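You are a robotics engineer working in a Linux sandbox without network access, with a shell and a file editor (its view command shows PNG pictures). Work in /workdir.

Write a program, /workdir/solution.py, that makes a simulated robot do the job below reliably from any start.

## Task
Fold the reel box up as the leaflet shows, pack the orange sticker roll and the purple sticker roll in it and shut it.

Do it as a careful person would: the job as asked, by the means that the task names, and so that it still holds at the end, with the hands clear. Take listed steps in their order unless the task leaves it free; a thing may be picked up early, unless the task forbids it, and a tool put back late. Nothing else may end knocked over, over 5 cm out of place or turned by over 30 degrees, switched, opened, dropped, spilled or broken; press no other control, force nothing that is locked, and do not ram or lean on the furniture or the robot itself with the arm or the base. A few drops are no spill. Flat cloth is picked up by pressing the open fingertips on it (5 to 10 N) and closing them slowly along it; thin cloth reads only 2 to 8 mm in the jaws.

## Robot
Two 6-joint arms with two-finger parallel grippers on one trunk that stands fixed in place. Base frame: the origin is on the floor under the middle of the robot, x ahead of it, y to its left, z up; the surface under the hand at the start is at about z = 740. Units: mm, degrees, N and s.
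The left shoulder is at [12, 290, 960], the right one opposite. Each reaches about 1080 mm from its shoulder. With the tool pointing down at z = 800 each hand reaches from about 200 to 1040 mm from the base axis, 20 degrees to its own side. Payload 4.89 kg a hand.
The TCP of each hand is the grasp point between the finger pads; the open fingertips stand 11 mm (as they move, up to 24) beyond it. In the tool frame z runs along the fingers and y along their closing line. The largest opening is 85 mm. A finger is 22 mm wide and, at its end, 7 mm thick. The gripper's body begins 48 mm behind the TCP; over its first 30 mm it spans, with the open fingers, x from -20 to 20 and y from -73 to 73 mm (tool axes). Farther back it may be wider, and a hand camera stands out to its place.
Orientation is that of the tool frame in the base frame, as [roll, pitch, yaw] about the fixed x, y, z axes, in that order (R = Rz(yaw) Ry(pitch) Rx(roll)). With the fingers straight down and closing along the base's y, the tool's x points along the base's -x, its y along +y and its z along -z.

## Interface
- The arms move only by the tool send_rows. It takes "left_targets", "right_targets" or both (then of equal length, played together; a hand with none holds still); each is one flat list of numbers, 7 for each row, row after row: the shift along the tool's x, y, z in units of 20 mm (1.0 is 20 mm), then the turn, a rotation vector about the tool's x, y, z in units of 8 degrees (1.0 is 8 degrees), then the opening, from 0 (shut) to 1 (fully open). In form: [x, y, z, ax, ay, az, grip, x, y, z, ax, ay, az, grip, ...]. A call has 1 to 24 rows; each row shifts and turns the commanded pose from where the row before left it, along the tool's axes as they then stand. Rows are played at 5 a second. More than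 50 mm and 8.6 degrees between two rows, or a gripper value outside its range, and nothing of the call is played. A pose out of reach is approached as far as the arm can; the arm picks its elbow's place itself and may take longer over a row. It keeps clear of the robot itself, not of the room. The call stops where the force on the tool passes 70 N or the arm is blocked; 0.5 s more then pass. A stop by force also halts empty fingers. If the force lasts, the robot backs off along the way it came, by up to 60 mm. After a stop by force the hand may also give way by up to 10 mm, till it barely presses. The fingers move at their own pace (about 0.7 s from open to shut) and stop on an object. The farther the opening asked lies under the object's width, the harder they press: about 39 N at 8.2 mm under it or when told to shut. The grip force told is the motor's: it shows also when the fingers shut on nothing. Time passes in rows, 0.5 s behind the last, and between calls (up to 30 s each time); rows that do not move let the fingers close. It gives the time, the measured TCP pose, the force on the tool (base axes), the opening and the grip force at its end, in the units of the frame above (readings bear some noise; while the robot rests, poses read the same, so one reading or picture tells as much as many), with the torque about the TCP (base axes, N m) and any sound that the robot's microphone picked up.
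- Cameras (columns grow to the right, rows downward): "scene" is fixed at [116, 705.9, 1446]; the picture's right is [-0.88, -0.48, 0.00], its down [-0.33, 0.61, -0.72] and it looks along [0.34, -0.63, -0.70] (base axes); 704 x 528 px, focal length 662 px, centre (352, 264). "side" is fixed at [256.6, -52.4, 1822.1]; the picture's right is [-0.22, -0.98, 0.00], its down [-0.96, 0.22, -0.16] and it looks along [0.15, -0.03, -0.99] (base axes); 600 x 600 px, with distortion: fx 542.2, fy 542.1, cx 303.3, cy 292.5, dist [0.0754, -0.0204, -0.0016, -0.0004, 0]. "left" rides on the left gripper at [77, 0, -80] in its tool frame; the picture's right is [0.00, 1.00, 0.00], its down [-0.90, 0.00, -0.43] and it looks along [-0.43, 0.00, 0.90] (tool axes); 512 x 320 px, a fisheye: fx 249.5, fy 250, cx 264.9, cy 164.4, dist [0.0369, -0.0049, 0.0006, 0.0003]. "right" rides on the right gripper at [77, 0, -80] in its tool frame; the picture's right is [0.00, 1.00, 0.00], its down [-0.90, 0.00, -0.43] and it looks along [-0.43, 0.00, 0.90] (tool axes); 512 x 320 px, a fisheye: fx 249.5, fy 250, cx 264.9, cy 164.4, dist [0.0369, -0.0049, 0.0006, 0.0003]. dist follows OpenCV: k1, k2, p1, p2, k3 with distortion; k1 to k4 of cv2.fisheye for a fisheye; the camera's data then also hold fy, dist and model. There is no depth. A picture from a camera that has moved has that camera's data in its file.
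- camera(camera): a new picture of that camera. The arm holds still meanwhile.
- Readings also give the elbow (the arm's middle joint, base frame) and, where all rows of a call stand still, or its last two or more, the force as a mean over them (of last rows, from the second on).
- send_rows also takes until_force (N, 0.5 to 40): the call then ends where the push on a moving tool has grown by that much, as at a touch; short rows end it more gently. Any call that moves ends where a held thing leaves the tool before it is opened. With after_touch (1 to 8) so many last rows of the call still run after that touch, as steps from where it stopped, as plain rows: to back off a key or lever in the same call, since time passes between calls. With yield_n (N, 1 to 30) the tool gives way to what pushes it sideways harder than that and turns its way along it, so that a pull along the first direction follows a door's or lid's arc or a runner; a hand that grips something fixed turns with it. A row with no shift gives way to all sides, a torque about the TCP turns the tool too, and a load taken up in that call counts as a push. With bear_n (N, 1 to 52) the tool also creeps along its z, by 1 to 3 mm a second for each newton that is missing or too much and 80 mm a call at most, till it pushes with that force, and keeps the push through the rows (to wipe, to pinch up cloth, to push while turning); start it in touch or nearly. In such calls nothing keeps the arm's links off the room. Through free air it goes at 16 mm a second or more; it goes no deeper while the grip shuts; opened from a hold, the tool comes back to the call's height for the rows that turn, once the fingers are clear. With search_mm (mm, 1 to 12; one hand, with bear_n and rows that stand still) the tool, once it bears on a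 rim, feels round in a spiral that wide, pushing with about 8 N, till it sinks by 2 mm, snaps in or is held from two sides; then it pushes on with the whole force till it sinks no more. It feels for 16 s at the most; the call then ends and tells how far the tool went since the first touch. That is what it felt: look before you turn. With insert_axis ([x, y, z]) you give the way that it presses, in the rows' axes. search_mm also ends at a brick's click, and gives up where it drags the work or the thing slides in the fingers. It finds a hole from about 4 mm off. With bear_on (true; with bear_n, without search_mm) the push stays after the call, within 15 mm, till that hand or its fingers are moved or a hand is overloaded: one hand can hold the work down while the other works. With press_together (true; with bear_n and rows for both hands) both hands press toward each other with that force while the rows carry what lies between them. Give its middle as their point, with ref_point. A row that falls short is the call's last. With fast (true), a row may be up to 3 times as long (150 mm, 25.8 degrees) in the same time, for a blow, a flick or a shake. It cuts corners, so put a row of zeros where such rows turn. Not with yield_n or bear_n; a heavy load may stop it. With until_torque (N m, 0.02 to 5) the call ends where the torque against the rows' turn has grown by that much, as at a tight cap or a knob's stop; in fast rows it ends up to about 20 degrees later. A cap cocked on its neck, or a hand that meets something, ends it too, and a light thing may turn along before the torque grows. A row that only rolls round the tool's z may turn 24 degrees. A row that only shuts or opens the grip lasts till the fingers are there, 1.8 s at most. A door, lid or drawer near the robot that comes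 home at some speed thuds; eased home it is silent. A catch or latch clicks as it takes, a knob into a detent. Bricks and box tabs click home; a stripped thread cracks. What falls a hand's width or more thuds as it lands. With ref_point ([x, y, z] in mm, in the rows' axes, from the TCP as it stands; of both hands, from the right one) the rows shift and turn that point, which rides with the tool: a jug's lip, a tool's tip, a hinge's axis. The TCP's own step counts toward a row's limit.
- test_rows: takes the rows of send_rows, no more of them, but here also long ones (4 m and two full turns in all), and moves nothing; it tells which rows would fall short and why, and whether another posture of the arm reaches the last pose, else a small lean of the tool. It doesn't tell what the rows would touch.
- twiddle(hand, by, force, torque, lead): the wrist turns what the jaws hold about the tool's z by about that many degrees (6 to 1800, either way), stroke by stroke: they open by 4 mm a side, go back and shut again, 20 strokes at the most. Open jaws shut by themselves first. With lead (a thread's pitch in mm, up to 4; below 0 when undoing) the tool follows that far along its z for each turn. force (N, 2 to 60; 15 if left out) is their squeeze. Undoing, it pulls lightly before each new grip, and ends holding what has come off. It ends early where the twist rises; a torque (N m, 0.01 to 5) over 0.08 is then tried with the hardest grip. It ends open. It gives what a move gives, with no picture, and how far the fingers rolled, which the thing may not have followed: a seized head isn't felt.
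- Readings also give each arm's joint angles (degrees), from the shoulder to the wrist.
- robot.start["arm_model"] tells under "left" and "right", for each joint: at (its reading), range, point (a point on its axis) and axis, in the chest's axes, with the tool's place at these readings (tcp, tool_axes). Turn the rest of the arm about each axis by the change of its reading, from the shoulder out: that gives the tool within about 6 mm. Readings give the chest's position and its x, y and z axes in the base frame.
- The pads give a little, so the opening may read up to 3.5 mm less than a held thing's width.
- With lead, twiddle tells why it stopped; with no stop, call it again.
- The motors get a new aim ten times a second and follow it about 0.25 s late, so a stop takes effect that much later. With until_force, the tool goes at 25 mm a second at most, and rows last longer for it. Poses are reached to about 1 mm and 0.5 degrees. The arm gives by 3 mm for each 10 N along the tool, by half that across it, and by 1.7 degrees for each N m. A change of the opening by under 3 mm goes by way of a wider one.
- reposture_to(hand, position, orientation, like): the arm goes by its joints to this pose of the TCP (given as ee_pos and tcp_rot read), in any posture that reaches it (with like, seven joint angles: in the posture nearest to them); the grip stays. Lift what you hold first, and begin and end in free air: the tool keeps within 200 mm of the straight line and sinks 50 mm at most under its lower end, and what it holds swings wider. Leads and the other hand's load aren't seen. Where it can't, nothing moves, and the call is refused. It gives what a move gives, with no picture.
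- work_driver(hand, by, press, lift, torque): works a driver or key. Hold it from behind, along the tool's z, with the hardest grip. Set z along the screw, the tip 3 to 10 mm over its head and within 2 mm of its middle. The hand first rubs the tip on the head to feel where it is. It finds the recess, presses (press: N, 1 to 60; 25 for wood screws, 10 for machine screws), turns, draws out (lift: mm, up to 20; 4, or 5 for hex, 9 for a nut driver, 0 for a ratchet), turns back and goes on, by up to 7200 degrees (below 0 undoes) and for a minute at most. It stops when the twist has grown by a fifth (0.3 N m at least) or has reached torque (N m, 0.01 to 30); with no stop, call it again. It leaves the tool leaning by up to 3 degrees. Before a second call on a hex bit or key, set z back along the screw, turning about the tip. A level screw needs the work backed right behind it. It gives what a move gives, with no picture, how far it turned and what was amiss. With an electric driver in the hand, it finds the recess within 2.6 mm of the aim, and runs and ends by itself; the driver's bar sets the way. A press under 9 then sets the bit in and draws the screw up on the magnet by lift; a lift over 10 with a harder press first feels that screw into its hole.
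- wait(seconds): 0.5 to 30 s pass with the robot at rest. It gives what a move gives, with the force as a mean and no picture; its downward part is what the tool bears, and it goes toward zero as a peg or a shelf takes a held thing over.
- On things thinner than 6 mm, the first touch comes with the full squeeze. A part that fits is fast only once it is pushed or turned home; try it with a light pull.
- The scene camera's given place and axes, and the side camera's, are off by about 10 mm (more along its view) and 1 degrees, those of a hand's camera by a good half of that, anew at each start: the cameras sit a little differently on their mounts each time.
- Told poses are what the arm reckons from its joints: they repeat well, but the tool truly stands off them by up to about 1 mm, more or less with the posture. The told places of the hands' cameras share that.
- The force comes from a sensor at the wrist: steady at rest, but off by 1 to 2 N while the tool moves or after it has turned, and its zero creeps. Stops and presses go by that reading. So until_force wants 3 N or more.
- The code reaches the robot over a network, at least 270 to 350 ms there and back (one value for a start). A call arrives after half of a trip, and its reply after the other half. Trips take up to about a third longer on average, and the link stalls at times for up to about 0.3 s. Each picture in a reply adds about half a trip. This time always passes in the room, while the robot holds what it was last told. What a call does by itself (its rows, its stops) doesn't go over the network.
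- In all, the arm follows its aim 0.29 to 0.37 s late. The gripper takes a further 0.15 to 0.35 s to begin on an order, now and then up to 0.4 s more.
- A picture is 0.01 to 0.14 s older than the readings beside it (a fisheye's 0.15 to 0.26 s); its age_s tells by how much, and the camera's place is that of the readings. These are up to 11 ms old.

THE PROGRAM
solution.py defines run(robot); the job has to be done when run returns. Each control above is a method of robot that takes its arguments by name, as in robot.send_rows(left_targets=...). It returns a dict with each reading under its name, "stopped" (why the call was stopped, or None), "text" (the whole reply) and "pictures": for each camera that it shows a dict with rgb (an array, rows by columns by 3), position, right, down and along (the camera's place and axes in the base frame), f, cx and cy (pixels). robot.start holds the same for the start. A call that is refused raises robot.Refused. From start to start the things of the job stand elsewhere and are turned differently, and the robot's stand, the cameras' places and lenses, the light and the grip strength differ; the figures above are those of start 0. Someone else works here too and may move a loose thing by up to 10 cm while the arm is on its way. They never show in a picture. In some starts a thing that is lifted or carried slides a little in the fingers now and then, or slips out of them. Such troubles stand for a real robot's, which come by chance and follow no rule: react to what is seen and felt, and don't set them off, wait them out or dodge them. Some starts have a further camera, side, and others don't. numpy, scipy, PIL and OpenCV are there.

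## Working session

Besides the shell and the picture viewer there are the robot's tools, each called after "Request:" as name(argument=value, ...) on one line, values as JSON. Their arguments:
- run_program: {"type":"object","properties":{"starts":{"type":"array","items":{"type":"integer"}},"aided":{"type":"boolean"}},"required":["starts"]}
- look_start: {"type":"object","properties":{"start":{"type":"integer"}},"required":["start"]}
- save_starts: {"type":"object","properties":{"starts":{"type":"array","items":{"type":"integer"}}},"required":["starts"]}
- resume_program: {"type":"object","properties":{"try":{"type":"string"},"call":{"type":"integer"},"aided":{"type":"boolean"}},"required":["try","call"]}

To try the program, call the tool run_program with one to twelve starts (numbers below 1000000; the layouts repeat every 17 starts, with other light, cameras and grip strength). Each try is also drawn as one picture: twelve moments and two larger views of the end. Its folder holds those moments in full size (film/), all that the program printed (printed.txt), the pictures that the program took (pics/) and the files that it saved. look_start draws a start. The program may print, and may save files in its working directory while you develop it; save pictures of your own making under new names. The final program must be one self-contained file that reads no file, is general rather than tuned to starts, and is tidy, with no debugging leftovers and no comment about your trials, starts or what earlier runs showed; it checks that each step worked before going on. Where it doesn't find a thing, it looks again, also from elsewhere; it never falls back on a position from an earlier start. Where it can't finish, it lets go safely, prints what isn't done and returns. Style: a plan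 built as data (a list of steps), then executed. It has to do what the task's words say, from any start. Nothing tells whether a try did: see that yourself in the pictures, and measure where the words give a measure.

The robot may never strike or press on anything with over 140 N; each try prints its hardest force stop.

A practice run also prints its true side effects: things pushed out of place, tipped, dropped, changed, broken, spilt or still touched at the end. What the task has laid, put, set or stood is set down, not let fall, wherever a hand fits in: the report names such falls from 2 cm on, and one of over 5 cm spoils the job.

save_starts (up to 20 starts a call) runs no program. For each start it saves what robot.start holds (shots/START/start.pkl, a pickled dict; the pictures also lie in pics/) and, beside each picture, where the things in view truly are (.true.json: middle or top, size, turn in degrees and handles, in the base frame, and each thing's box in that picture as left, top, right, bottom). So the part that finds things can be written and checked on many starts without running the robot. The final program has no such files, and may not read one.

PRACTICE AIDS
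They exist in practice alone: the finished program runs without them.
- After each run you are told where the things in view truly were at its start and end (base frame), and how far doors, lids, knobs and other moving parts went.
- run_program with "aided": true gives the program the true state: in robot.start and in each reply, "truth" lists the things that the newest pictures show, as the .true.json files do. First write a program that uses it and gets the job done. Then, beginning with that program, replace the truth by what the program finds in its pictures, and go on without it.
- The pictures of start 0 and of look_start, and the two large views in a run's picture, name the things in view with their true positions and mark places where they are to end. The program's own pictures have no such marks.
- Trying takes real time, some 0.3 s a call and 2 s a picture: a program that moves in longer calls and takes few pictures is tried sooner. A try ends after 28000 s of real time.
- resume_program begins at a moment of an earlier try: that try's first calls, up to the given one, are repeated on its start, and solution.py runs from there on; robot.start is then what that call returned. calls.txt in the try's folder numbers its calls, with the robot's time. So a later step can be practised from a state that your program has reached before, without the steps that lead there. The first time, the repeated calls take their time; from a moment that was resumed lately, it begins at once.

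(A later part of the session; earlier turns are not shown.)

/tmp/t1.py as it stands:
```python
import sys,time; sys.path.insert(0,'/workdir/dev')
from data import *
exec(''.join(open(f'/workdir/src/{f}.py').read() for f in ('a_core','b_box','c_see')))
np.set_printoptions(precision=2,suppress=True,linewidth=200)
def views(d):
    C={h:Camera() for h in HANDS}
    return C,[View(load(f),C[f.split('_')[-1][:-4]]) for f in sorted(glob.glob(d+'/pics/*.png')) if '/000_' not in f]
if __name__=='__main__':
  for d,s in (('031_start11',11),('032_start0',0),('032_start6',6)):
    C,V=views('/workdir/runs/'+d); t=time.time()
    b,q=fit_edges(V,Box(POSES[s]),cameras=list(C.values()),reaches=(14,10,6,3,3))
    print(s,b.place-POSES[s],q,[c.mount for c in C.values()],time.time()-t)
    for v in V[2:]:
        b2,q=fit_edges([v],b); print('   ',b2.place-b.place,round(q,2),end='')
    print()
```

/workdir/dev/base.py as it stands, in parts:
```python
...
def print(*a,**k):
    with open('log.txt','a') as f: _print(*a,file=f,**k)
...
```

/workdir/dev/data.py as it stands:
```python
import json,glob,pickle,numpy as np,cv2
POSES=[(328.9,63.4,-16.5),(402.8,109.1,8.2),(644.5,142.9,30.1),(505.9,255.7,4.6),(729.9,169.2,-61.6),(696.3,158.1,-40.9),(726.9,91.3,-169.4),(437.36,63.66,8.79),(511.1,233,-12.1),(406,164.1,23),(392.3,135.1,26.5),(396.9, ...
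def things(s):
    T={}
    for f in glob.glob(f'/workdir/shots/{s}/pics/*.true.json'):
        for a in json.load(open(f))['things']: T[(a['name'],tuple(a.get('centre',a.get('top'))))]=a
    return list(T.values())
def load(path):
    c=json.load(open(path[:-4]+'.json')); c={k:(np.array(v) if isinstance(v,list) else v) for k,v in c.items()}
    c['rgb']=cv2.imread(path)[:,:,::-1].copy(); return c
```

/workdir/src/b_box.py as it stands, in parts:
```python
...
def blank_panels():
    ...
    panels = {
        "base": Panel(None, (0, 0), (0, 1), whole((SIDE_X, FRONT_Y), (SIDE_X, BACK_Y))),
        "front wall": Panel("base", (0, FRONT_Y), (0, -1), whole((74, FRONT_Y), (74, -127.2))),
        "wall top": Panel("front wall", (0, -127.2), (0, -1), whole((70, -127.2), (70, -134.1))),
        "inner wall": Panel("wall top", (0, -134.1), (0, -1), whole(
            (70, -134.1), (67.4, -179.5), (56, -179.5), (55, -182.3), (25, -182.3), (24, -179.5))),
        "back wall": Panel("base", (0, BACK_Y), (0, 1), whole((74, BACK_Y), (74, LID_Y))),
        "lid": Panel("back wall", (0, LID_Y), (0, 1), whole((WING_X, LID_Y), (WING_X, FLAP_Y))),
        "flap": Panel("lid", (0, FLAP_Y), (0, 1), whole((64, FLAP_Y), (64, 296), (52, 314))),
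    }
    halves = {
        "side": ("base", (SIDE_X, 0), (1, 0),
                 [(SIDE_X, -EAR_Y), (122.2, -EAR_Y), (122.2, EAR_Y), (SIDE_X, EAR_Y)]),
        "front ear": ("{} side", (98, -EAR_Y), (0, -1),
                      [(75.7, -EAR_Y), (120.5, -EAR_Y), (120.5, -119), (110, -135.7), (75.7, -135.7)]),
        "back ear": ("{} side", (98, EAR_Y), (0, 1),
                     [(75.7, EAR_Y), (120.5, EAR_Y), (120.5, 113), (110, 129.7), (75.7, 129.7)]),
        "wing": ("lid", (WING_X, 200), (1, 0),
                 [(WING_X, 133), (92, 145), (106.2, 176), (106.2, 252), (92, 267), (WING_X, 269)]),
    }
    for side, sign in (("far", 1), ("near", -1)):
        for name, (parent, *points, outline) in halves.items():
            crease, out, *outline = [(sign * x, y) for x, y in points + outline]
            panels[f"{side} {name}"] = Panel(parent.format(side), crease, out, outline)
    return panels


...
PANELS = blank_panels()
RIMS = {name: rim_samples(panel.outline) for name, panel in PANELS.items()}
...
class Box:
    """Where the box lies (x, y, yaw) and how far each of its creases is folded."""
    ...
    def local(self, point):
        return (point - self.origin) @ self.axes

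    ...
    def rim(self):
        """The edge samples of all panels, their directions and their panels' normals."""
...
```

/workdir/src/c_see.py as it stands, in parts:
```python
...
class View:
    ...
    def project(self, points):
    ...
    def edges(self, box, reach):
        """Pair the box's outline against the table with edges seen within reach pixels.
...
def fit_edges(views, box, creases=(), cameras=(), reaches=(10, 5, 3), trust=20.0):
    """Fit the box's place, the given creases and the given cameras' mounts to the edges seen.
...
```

View /tmp/m.png

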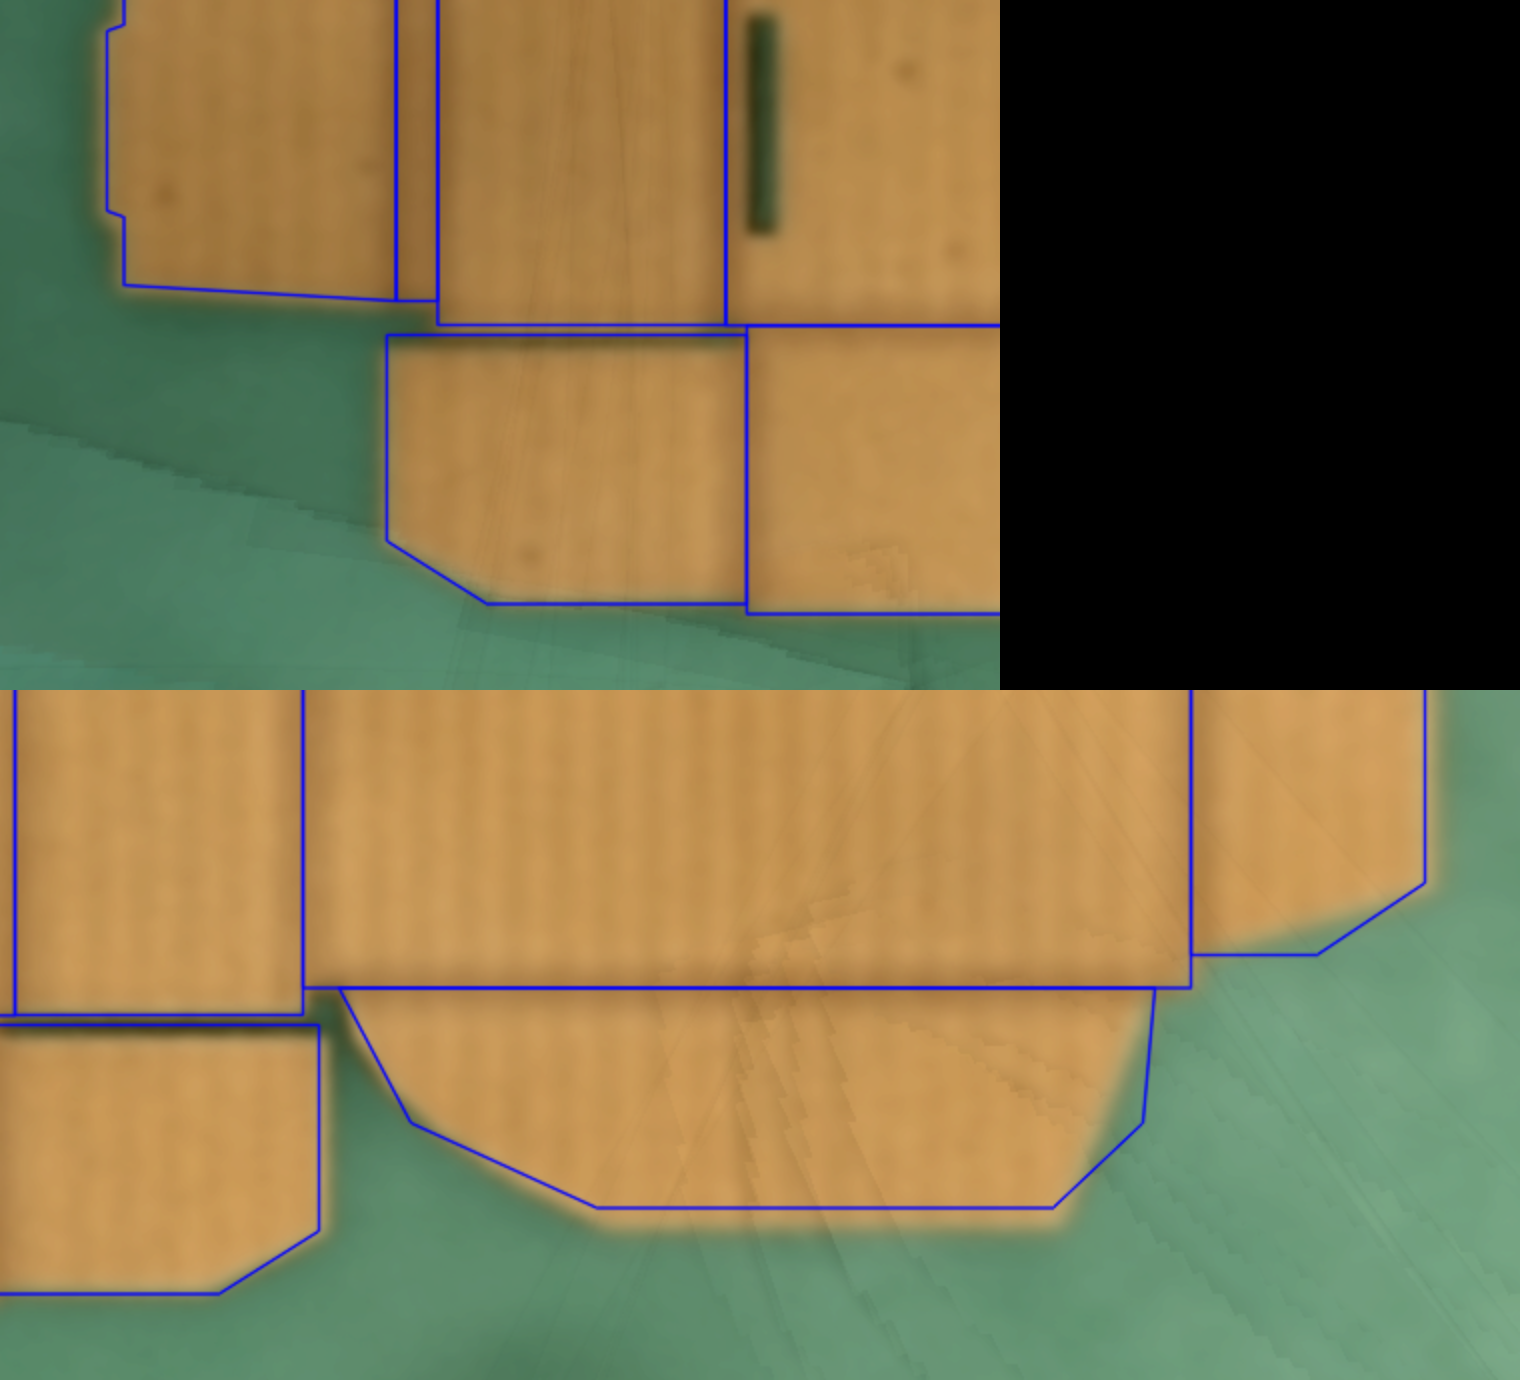

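```bash
cd /workdir && sed -i 's/\[(WING_X, 133), (92, 145), (106.2, 176), (106.2, 252), (92, 267), (WING_X, 269)\]/[(WING_X, 132), (92, 144.5), (109.3, 177), (109.3, 254), (WING_X, 268.5)]/; s/whole((64, FLAP_Y), (64, 296), (52, 314))/whole((64, FLAP_Y), (52, 314.5))/' src/b_box.py && cat > /tmp/t3.py <<'E'
exec(open('/tmp/t1.py').read().split("if __name__")[0])
from collections import defaultdict
lab=[]
for n,p in PANELS.items():
    k=-1
    for w in RIMS[n][1]:
        if not w.any(): k+=1
        lab.append((n.replace('far ','').replace('near ',''),k if n.split()[0] in('far','near') else min(k,len(p.outline)-2-k) if k<len(p.outline)-1 else -1))
D=defaultdict(list)
for d,s in (('031_start11',11),('032_start0',0),('032_start6',6)):
    C,V=views('/workdir/runs/'+d)
    b,q=fit_edges(V,Box(POSES[s]),cameras=list(C.values()),reaches=(14,10,6,3,3)); print(b.place-POSES[s],q,[c.mount for c in C.values()])
    for v in V[2:]:
        bb,q=fit_edges([v],b); P,Wy,N=bb.rim(); idx,face,out,seen,_=v.edges(bb,4)
        X=P[idx]+face*N[idx]*1.5; n=np.cross(Wy[idx],N[idx]); u=v.project(X); g=np.abs(np.sum((v.project(X+n)-u)*out,1))
        r=np.sum((seen-u)*out,1)
        for i,rr,gg in zip(idx,r,g):
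            l=bb.local(P[i]); D[lab[i]].append((rr/gg,abs(l[0]),l[1],rr,1/gg))
for k,v in D.items():
    v=np.array(v)
    if len(v)<30: continue
    t=v[:,1] if np.ptp(v[:,1])>np.ptp(v[:,2]) else v[:,2]; m=t<np.median(t); f=v[:,4]<np.median(v[:,4])
    print(k,len(v),'at',v[:,1:3].mean(0),'lo %.2f hi %.2f | fine %.2f coarse %.2f'%(np.median(v[m,0]) if m.any() else 0,np.median(v[~m,0]),np.median(v[f,0]),np.median(v[~f,0])))
E
python3 /tmp/t3.py
```

```text
[ 0.77  0.41 -0.02] 0.9977231329690346 [array([ 1.37,  0.69,  0.64,  0.29, -0.07,  0.04]), array([ 0.25,  2.61, -2.05,  0.41, -0.28,  0.18])]
[-0.32 -0.04 -0.1 ] 0.9844282238442822 [array([ 2.64, -4.  , -7.68, -0.11,  0.55, -0.59]), array([ 2.04,  2.02,  6.61, -0.15,  0.14,  0.21])]
[-0.22 -0.48  0.  ] 0.9868659420289855 [array([ 0.67,  3.55,  7.5 ,  0.24, -0.08,  0.21]), array([-4.08,  2.39, -6.15, -0.05,  1.01,  0.43])]
('inner wall', 0) 318 at [  68.69 -156.98] lo 1.01 hi 1.17 | fine 1.14 coarse 1.04
('inner wall', 1) 46 at [  61.7 -179.5] lo 0.55 hi 0.70 | fine 0.58 coarse 0.61
('inner wall', 3) 184 at [  40.  -182.3] lo 0.64 hi 0.67 | fine 0.65 coarse 0.64
('inner wall', 5) 161 at [  10.29 -179.5 ] lo 0.39 hi 0.45 | fine 0.39 coarse 0.44
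('front ear', 1) 318 at [120.5  -96.18] lo -0.41 hi -0.43 | fine -0.43 coarse -0.41
('front ear', 2) 111 at [ 115.25 -127.35] lo -0.53 hi -1.32 | fine -0.97 coarse -0.82
('front ear', 3) 225 at [  92.85 -135.7 ] lo 0.05 hi 0.08 | fine 0.08 coarse 0.04
('side', 1) 1423 at [122.2   1.1] lo -0.21 hi -0.20 | fine -0.20 coarse -0.21
('back ear', 1) 348 at [120.5   94.35] lo -0.43 hi -0.39 | fine -0.41 coarse -0.41
('back ear', 2) 174 at [115.25 121.35] lo -0.86 hi -0.06 | fine -0.34 coarse -0.38
('back ear', 3) 232 at [ 95.34 129.7 ] lo 1.18 hi 1.21 | fine 1.20 coarse 1.20
('wing', 0) 94 at [ 85.49 140.88] lo 0.49 hi -0.26 | fine 0.29 coarse -0.05
('wing', 1) 347 at [100.63 160.72] lo -0.28 hi 0.33 | fine 0.16 coarse 0.15
('wing', 2) 585 at [109.3  214.38] lo 0.18 hi 0.17 | fine 0.15 coarse 0.20
('wing', 3) 339 at [ 89.05 261.38] lo -0.25 hi -0.76 | fine -0.40 coarse -0.62
('lid', 0) 45 at [ 69.5  269.08] lo 1.58 hi 1.32 | fine 1.30 coarse 1.45
('flap', 0) 284 at [ 58.05 294.57] lo 0.86 hi 0.93 | fine 0.89 coarse 0.88
('flap', 1) 391 at [ 24.47 314.5 ] lo 0.20 hi 0.21 | fine 0.23 coarse 0.14
```

```bash
cd /workdir; ls; ls src dev; cat src/a_core.py
```

```text
__pycache__
cams.py
dev
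geo.py
lg.sh
mk.sh
mont.py
pics
rect.py
runs
shots
solution.py
src
start0
dev:
base.py
d1.py
data.py
e1.py
e10.py
e11.py
e12.py
e13.py
e2.py
e3.py
e4.py
e5.py
e6.py
e7.py
e8.py
e9.py
ops.py
ops2.py
ops3.py
p1.py

src:
a_core.py
b_box.py
c_see.py
"""Fold the reel box from its flat blank, pack two sticker rolls in it and shut it.

Lengths are in mm, angles in degrees, forces in N.  The box frame has its origin on
the table under the middle of the base panel: x points to the side away from the
robot, y toward the lid and z up.  The lid hand is the one on the lid's side, the
front hand the other.
"""
from collections import namedtuple

import cv2
import numpy as np
from scipy.optimize import least_squares
from scipy.spatial.transform import Rotation

TABLE = 740.0
HANDS = ("left", "right")
SHOULDER = {"left": np.array([60.0, 420.0]), "right": np.array([60.0, -420.0])}
DOWN, TO_ROBOT, TO_LID, TO_FRONT = (0, 0, -1), (-1, 0, 0), (0, 1, 0), (0, -1, 0)
FULL = 85.0
Pose = namedtuple("Pose", "place axes opening")


class Trouble(Exception):
    """A step has not gone as planned."""


def cs(angle):
    return np.cos(np.radians(angle)), np.sin(np.radians(angle))


def unit(vector):
    return np.asarray(vector, float) / np.linalg.norm(vector)


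def turn(axis, angle):
    return Rotation.from_rotvec(unit(axis) * np.radians(angle)).as_matrix()


def tip_reach(opening):
    """How far the fingertips stand beyond the TCP at this opening."""
    return np.sqrt(57.5 ** 2 - (opening / 2 - 5.7) ** 2) - 33


def tool_pose(tip, along=DOWN, camera_side=TO_ROBOT, opening=0.0):
    """The pose that puts the middle between the fingertips at tip (base frame)."""
    z = unit(along)
    x = unit(camera_side - z * np.dot(camera_side, z))
    return Pose(np.asarray(tip, float) - z * tip_reach(opening),
                np.column_stack([x, np.cross(z, x), z]), opening)


# ------------------------------------------------------------------------- arms

class Arms:
    """Plays absolute poses as the robot's relative rows and keeps its readings."""

    def __init__(self, robot):
        self.robot = robot
        self.reading = robot.start
        self.aim = {hand: self.measured(hand, min(self.width(hand), FULL)) for hand in HANDS}

    def measured(self, hand, opening):
        axes = Rotation.from_euler("xyz", self.reading[hand + "_tcp_rot"], degrees=True)
        return Pose(np.array(self.reading[hand + "_ee_pos"], float), axes.as_matrix(), opening)

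    def width(self, hand):
        return self.reading[hand + "_grip_width"]

    def force(self, hand):
        return np.array(self.reading[hand + "_force"], float)

    def tip(self, hand):
        pose = self.measured(hand, self.width(hand))
        return pose.place + pose.axes[:, 2] * tip_reach(pose.opening)

    def adopt(self, hand):
        """Count further rows from where the hand is measured to be."""
        self.aim[hand] = self.measured(hand, self.aim[hand].opening)

    def wait(self, seconds):
        self.reading = self.robot.wait(seconds=seconds)

    def picture(self, camera):
        self.wait(0.5)
        return self.robot.camera(camera=camera)["pictures"][camera]

    def rows(self, paths, step, swing):
        """The rows that take the hands through their poses in time with each other."""
        rows, last = {hand: [] for hand in paths}, dict(self.aim)
        for i in range(max(map(len, paths.values()))):
            goal = {hand: path[min(i, len(path) - 1)] for hand, path in paths.items()}
            shift = {hand: goal[hand].place - last[hand].place for hand in paths}
            spin = {hand: Rotation.from_matrix(last[hand].axes.T @ goal[hand].axes).as_rotvec()
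                    for hand in paths}
            count = int(np.ceil(max(max(np.linalg.norm(shift[hand]) / step,
                                        np.degrees(np.linalg.norm(spin[hand])) / swing, 1)
                                    for hand in paths) - 1e-6))
            for hand in paths:
                for k in range(count):
                    axes = last[hand].axes @ Rotation.from_rotvec(spin[hand] * k / count).as_matrix()
                    rows[hand].append([*(axes.T @ shift[hand] / count / 20),
                                       *(np.degrees(spin[hand]) / count / 8),
                                       goal[hand].opening / FULL])
            last = goal
        return rows, last

    def move(self, paths, step=40, swing=8, **options):
        """Play the paths; tell whether a touch that was asked for has ended them."""
        rows, last = self.rows(paths, step, swing)
        for i in range(0, len(rows[next(iter(rows))]), 24):
            targets = {hand + "_targets": np.ravel(rows[hand][i:i + 24]).tolist() for hand in rows}
            self.reading = self.robot.send_rows(**targets, **options)
            why = self.reading["stopped"]
            if why:
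                for hand in HANDS:
                    self.aim[hand] = self.measured(hand, last.get(hand, self.aim[hand]).opening)
                if "until_force" in options and "limit" not in why:
                    return True
                raise Trouble(why)
        self.aim.update({hand: last[hand] for hand in paths})
        return False

    def travel(self, paths):
        """Move through free air and make sure that the hands have arrived."""
        for _ in range(3):
            self.move(paths)
            paths = {hand: path[-1:] for hand, path in paths.items() if self.astray(hand)}
            if not paths:
                return
            for hand in paths:
                self.adopt(hand)
        raise Trouble("a hand cannot reach its place")

    def astray(self, hand):
        now, aim = self.measured(hand, 0), self.aim[hand]
        return (np.linalg.norm(now.place - aim.place) > 3
                or Rotation.from_matrix(now.axes.T @ aim.axes).magnitude() > 0.03)
```

```bash
cd /workdir; cat src/b_box.py; cat src/c_see.py
```

```text
# -------------------------------------------------------------------------- box

Panel = namedtuple("Panel", "parent crease out outline")
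HALF_CARD = 1.5
SIDE_X, EAR_Y, WING_X = 74.1, 75.7, 69.5
FRONT_Y, BACK_Y, LID_Y, FLAP_Y = -79.2, 79.0, 127.0, 275.0
WALL, LID, WING, FLAP = 48.0, FLAP_Y - LID_Y, 36.7, 39.0
WALL_TOP_Y = -75.7


def blank_panels():
    """The flat blank: each panel's parent, a point of its crease, its way out and its outline."""
    def whole(*half):
        return [*half, *((-x, y) for x, y in reversed(half))]

    panels = {
        "base": Panel(None, (0, 0), (0, 1), whole((SIDE_X, FRONT_Y), (SIDE_X, BACK_Y))),
        "front wall": Panel("base", (0, FRONT_Y), (0, -1), whole((74, FRONT_Y), (74, -127.2))),
        "wall top": Panel("front wall", (0, -127.2), (0, -1), whole((70, -127.2), (70, -134.1))),
        "inner wall": Panel("wall top", (0, -134.1), (0, -1), whole(
            (70, -134.1), (67.4, -179.5), (56, -179.5), (55, -182.3), (25, -182.3), (24, -179.5))),
        "back wall": Panel("base", (0, BACK_Y), (0, 1), whole((74, BACK_Y), (74, LID_Y))),
        "lid": Panel("back wall", (0, LID_Y), (0, 1), whole((WING_X, LID_Y), (WING_X, FLAP_Y))),
        "flap": Panel("lid", (0, FLAP_Y), (0, 1), whole((64, FLAP_Y), (52, 314.5))),
    }
    halves = {
        "side": ("base", (SIDE_X, 0), (1, 0),
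                 [(SIDE_X, -EAR_Y), (122.2, -EAR_Y), (122.2, EAR_Y), (SIDE_X, EAR_Y)]),
        "front ear": ("{} side", (98, -EAR_Y), (0, -1),
                      [(75.7, -EAR_Y), (120.5, -EAR_Y), (120.5, -119), (110, -135.7), (75.7, -135.7)]),
        "back ear": ("{} side", (98, EAR_Y), (0, 1),
                     [(75.7, EAR_Y), (120.5, EAR_Y), (120.5, 113), (110, 129.7), (75.7, 129.7)]),
        "wing": ("lid", (WING_X, 200), (1, 0),
                 [(WING_X, 132), (92, 144.5), (109.3, 177), (109.3, 254), (WING_X, 268.5)]),
    }
    for side, sign in (("far", 1), ("near", -1)):
        for name, (parent, *points, outline) in halves.items():
            crease, out, *outline = [(sign * x, y) for x, y in points + outline]
            panels[f"{side} {name}"] = Panel(parent.format(side), crease, out, outline)
    return panels


def rim_samples(outline, spacing=6):
    """Points along an outline in the card's middle plane, and the way it runs at each."""
    corners = np.column_stack([outline, np.full(len(outline), HALF_CARD)])
    points, ways = [], []
    for start, end in zip(corners, np.roll(corners, -1, axis=0)):
        count = int(np.ceil(np.linalg.norm(end - start) / spacing))
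        points += [start + (end - start) * k / count for k in range(count)]
        ways += [np.zeros(3)] + [unit(end - start)] * (count - 1)
    return np.array(points), np.array(ways)


PANELS = blank_panels()
RIMS = {name: rim_samples(panel.outline) for name, panel in PANELS.items()}
RIM_ENDS = np.cumsum([len(points) for points, _ in RIMS.values()])[:-1]


class Box:
    """Where the box lies (x, y, yaw) and how far each of its creases is folded."""

    def __init__(self, place, folds=None):
        self.place = np.array(place, float)
        self.folds = {**dict.fromkeys(PANELS, 0.0), **(folds or {})}
        self.mirror = 1 if cs(self.place[2])[0] >= 0 else -1
        self.origin = np.array([*self.place[:2], TABLE])
        self.axes = turn((0, 0, 1), self.place[2]) * (self.mirror, 1, 1)
        self.lid_hand, self.front_hand = HANDS[::self.mirror]

    def at(self, place):
        return Box(place, self.folds)

    def folded(self, folds):
        return Box(self.place, {**self.folds, **folds})

    def point(self, local):
        return self.origin + np.asarray(local, float) @ self.axes.T

    def local(self, point):
        return (point - self.origin) @ self.axes

    def tool(self, tip, along=DOWN, camera_side=TO_ROBOT, opening=0.0):
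        return tool_pose(self.point(tip), self.axes @ along, self.axes @ camera_side, opening)

    def rim(self):
        """The edge samples of all panels, their directions and their panels' normals."""
        frames, points, ways, normals = {None: (self.axes, self.origin)}, [], [], []
        for name, panel in PANELS.items():
            axes, origin = frames[panel.parent]
            if self.folds[name]:
                fold = turn((panel.out[1], -panel.out[0], 0), self.folds[name])
                crease = np.array([*panel.crease, HALF_CARD])
                axes, origin = axes @ fold, origin + axes @ (crease - fold @ crease)
            frames[name] = axes, origin
            points.append(origin + RIMS[name][0] @ axes.T)
            ways.append(RIMS[name][1] @ axes.T)
            normals.append(np.broadcast_to(axes[:, 2], ways[-1].shape))
        return np.vstack(points), np.vstack(ways), np.vstack(normals)


# ----------------------------------------------------------------------- seeing

class Camera:
    """What is learnt about a hand's camera: its colour cast and how it sits on its mount."""

    def __init__(self):
        self.table_tint = None
        self.mount = np.zeros(6)


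class View:
    """A picture of a hand's camera, with its pixels sorted by colour."""

    def __init__(self, picture, camera):
        self.camera, self.picture = camera, picture
        rgb = cv2.GaussianBlur(picture["rgb"].astype(np.float32), (0, 0), 0.8) + 4
        tint = np.log(rgb[..., ::2] / rgb[..., 1:2])
        lit = rgb.max(axis=2) > 38
        green = lit & (tint[..., 0] < -0.07) & (tint[..., 1] < 0.05)
        if green.mean() > 0.2 or camera.table_tint is None:
            camera.table_tint = np.median(tint[green], axis=0) if green.any() else np.zeros(2)
        red, blue = np.moveaxis(tint - camera.table_tint, 2, 0)
        self.table = lit & (red < 0.12) & (blue < 0.15)
        self.card = lit & (red > 0.26) & (blue < -0.02)
        self.rolls = {"orange": lit & (red > 0.55) & (blue < -0.36),
                      "purple": lit & (red > 0.35) & (blue > 0.4)}
        self.evidence = self.card.astype(np.float32) - self.table
        self.warmth = rgb[..., 0] - rgb[..., 1] * np.float32(np.exp(camera.table_tint[0] + 0.19))

    def project(self, points):
        shot, mount = self.picture, self.camera.mount
        axes = np.column_stack([shot["right"], shot["down"], shot["along"]])
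        seen = ((points - np.asarray(shot["position"])) @ axes - mount[:3]) \
            @ Rotation.from_rotvec(mount[3:], degrees=True).as_matrix()
        radius = np.hypot(seen[..., 0], seen[..., 1]) + 1e-9
        angle = np.minimum(np.arctan2(radius, seen[..., 2]), 1.6)
        scale = angle * np.polyval([*shot["dist"][::-1], 1], angle ** 2) / radius
        return seen[..., :2] * scale[..., None] * (shot["f"], shot["fy"]) + (shot["cx"], shot["cy"])

    def silhouette(self, rim_points):
        mask = np.zeros(self.card.shape, np.uint8)
        for outline in np.split(np.int32(self.project(rim_points) * 8), RIM_ENDS):
            cv2.fillPoly(mask, [outline], 1, shift=3)
        return mask

    def edges(self, box, reach):
        """Pair the box's outline against the table with edges seen within reach pixels.

        Gives the samples' indices, the card faces they lie on, the outward directions,
        the pixels seen, and how many samples the picture speaks against.
        """
        points, ways, normals = box.rim()
        mask, centre = self.silhouette(points), self.project(points)
        across = (self.project(points + ways) - centre)[:, ::-1] * (1, -1)
        index = np.tile(np.flatnonzero(np.linalg.norm(across, axis=1) > 0.2), 2)
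        out = across[index] / np.linalg.norm(across[index], axis=1)[:, None]
        out[len(index) // 2:] *= -1
        thickness = self.project(points + normals * HALF_CARD)[index] - centre[index]
        face = np.sign(np.sum(thickness * out, axis=1))[:, None]
        start = centre[index] + face * thickness

        def profile(image, steps):
            return sample(image, start[:, None] + out[:, None] * np.reshape(steps, (1, -1, 1)))

        outline = profile(mask.astype(np.float32), [1.8, 3, 5]).max(axis=1) < 0.3
        index, face, out, start = index[outline], face[outline], out[outline], start[outline]
        steps = np.arange(-reach - 4, reach + 5)
        kind, warmth = profile(self.evidence, steps), profile(self.warmth, steps)
        slope = warmth[:, 2:-4] - warmth[:, 4:-2]
        valid = (kind[:, 1:-7] + kind[:, :-8] > 1) & (kind[:, 7:-1] + kind[:, 8:] < -1)
        best = np.argmax(valid * slope[:, 1:-1] / (1 + (steps[4:-4] / reach) ** 2), axis=1)
        before, peak, after = (slope[np.arange(len(best)), best + k] for k in range(3))
        found = valid[np.arange(len(best)), best] & (2 * peak > before + after)
        offset = best - reach + np.clip(
            (after - before) / np.maximum(4 * peak - 2 * before - 2 * after, 1e-3), -1, 1)
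        against = (kind[:, reach] < -0.5) | (kind[:, -reach - 1] > 0.5)
        seen = start + out * offset[:, None]
        return index[found], face[found], out[found], seen[found], int(against.sum())


def sample(image, pixels):
    if not pixels.size:
        return np.zeros(pixels.shape[:-1])
    return cv2.remap(image, pixels.astype(np.float32), None, cv2.INTER_LINEAR)


def overlap(views, box):
    """Card pixels less table pixels within the box's silhouette."""
    points = box.rim()[0]
    return sum(np.vdot(view.silhouette(points), view.evidence) for view in views)


def climb(score, start, steps, rounds=4):
    """Pattern search for the highest score, with steps that halve."""
    best, top = np.array(start, float), score(start)
    for step in np.outer(0.5 ** np.arange(rounds), steps):
        for _ in range(12):
            tries = best + np.vstack([np.diag(step), -np.diag(step)])
            scores = [score(values) for values in tries]
            if max(scores) <= top:
                break
            best, top = tries[np.argmax(scores)], max(scores)
    return best, top


def fit_edges(views, box, creases=(), cameras=(), reaches=(10, 5, 3), trust=20.0):
    """Fit the box's place, the given creases and the given cameras' mounts to the edges seen.

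    Gives the box and the share of its outline that agrees with the pictures.
    """
    prior = np.concatenate([box.place, [box.folds[name] for name in creases],
                            np.zeros(6 * len(cameras))])
    spread = np.concatenate([[trust, trust, trust / 2], np.full(len(creases), 15),
                             np.tile([5, 5, 5, 0.6, 0.6, 0.6], len(cameras))])
    values = np.concatenate([prior[:3 + len(creases)], *(camera.mount for camera in cameras)])

    def apply(guess):
        for camera, mount in zip(cameras, guess[3 + len(creases):].reshape(-1, 6)):
            camera.mount = mount
        return box.at(guess[:3]).folded(dict(zip(creases, guess[3:])))

    def misses(guess):
        points, _, normals = apply(guess).rim()
        return np.concatenate([
            np.sum((view.project(points[index] + face * normals[index] * HALF_CARD) - seen) * out, axis=1)
            for view, (index, face, out, seen, _) in zip(views, pairs)])

    def cost(guess):
        miss = misses(guess) / (reach / 4)
        return np.concatenate([np.sign(miss) * np.sqrt(np.log1p(miss ** 2)) / 2, (guess - prior) / spread])

    for reach in reaches:
        pairs = [view.edges(apply(values), reach) for view in views]
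        values = least_squares(cost, values, x_scale=spread, max_nfev=25).x
    agreeing = np.sum(np.abs(misses(values)) < 1.6)
    return apply(values), agreeing / (agreeing + sum(pair[-1] for pair in pairs) + 5)
```

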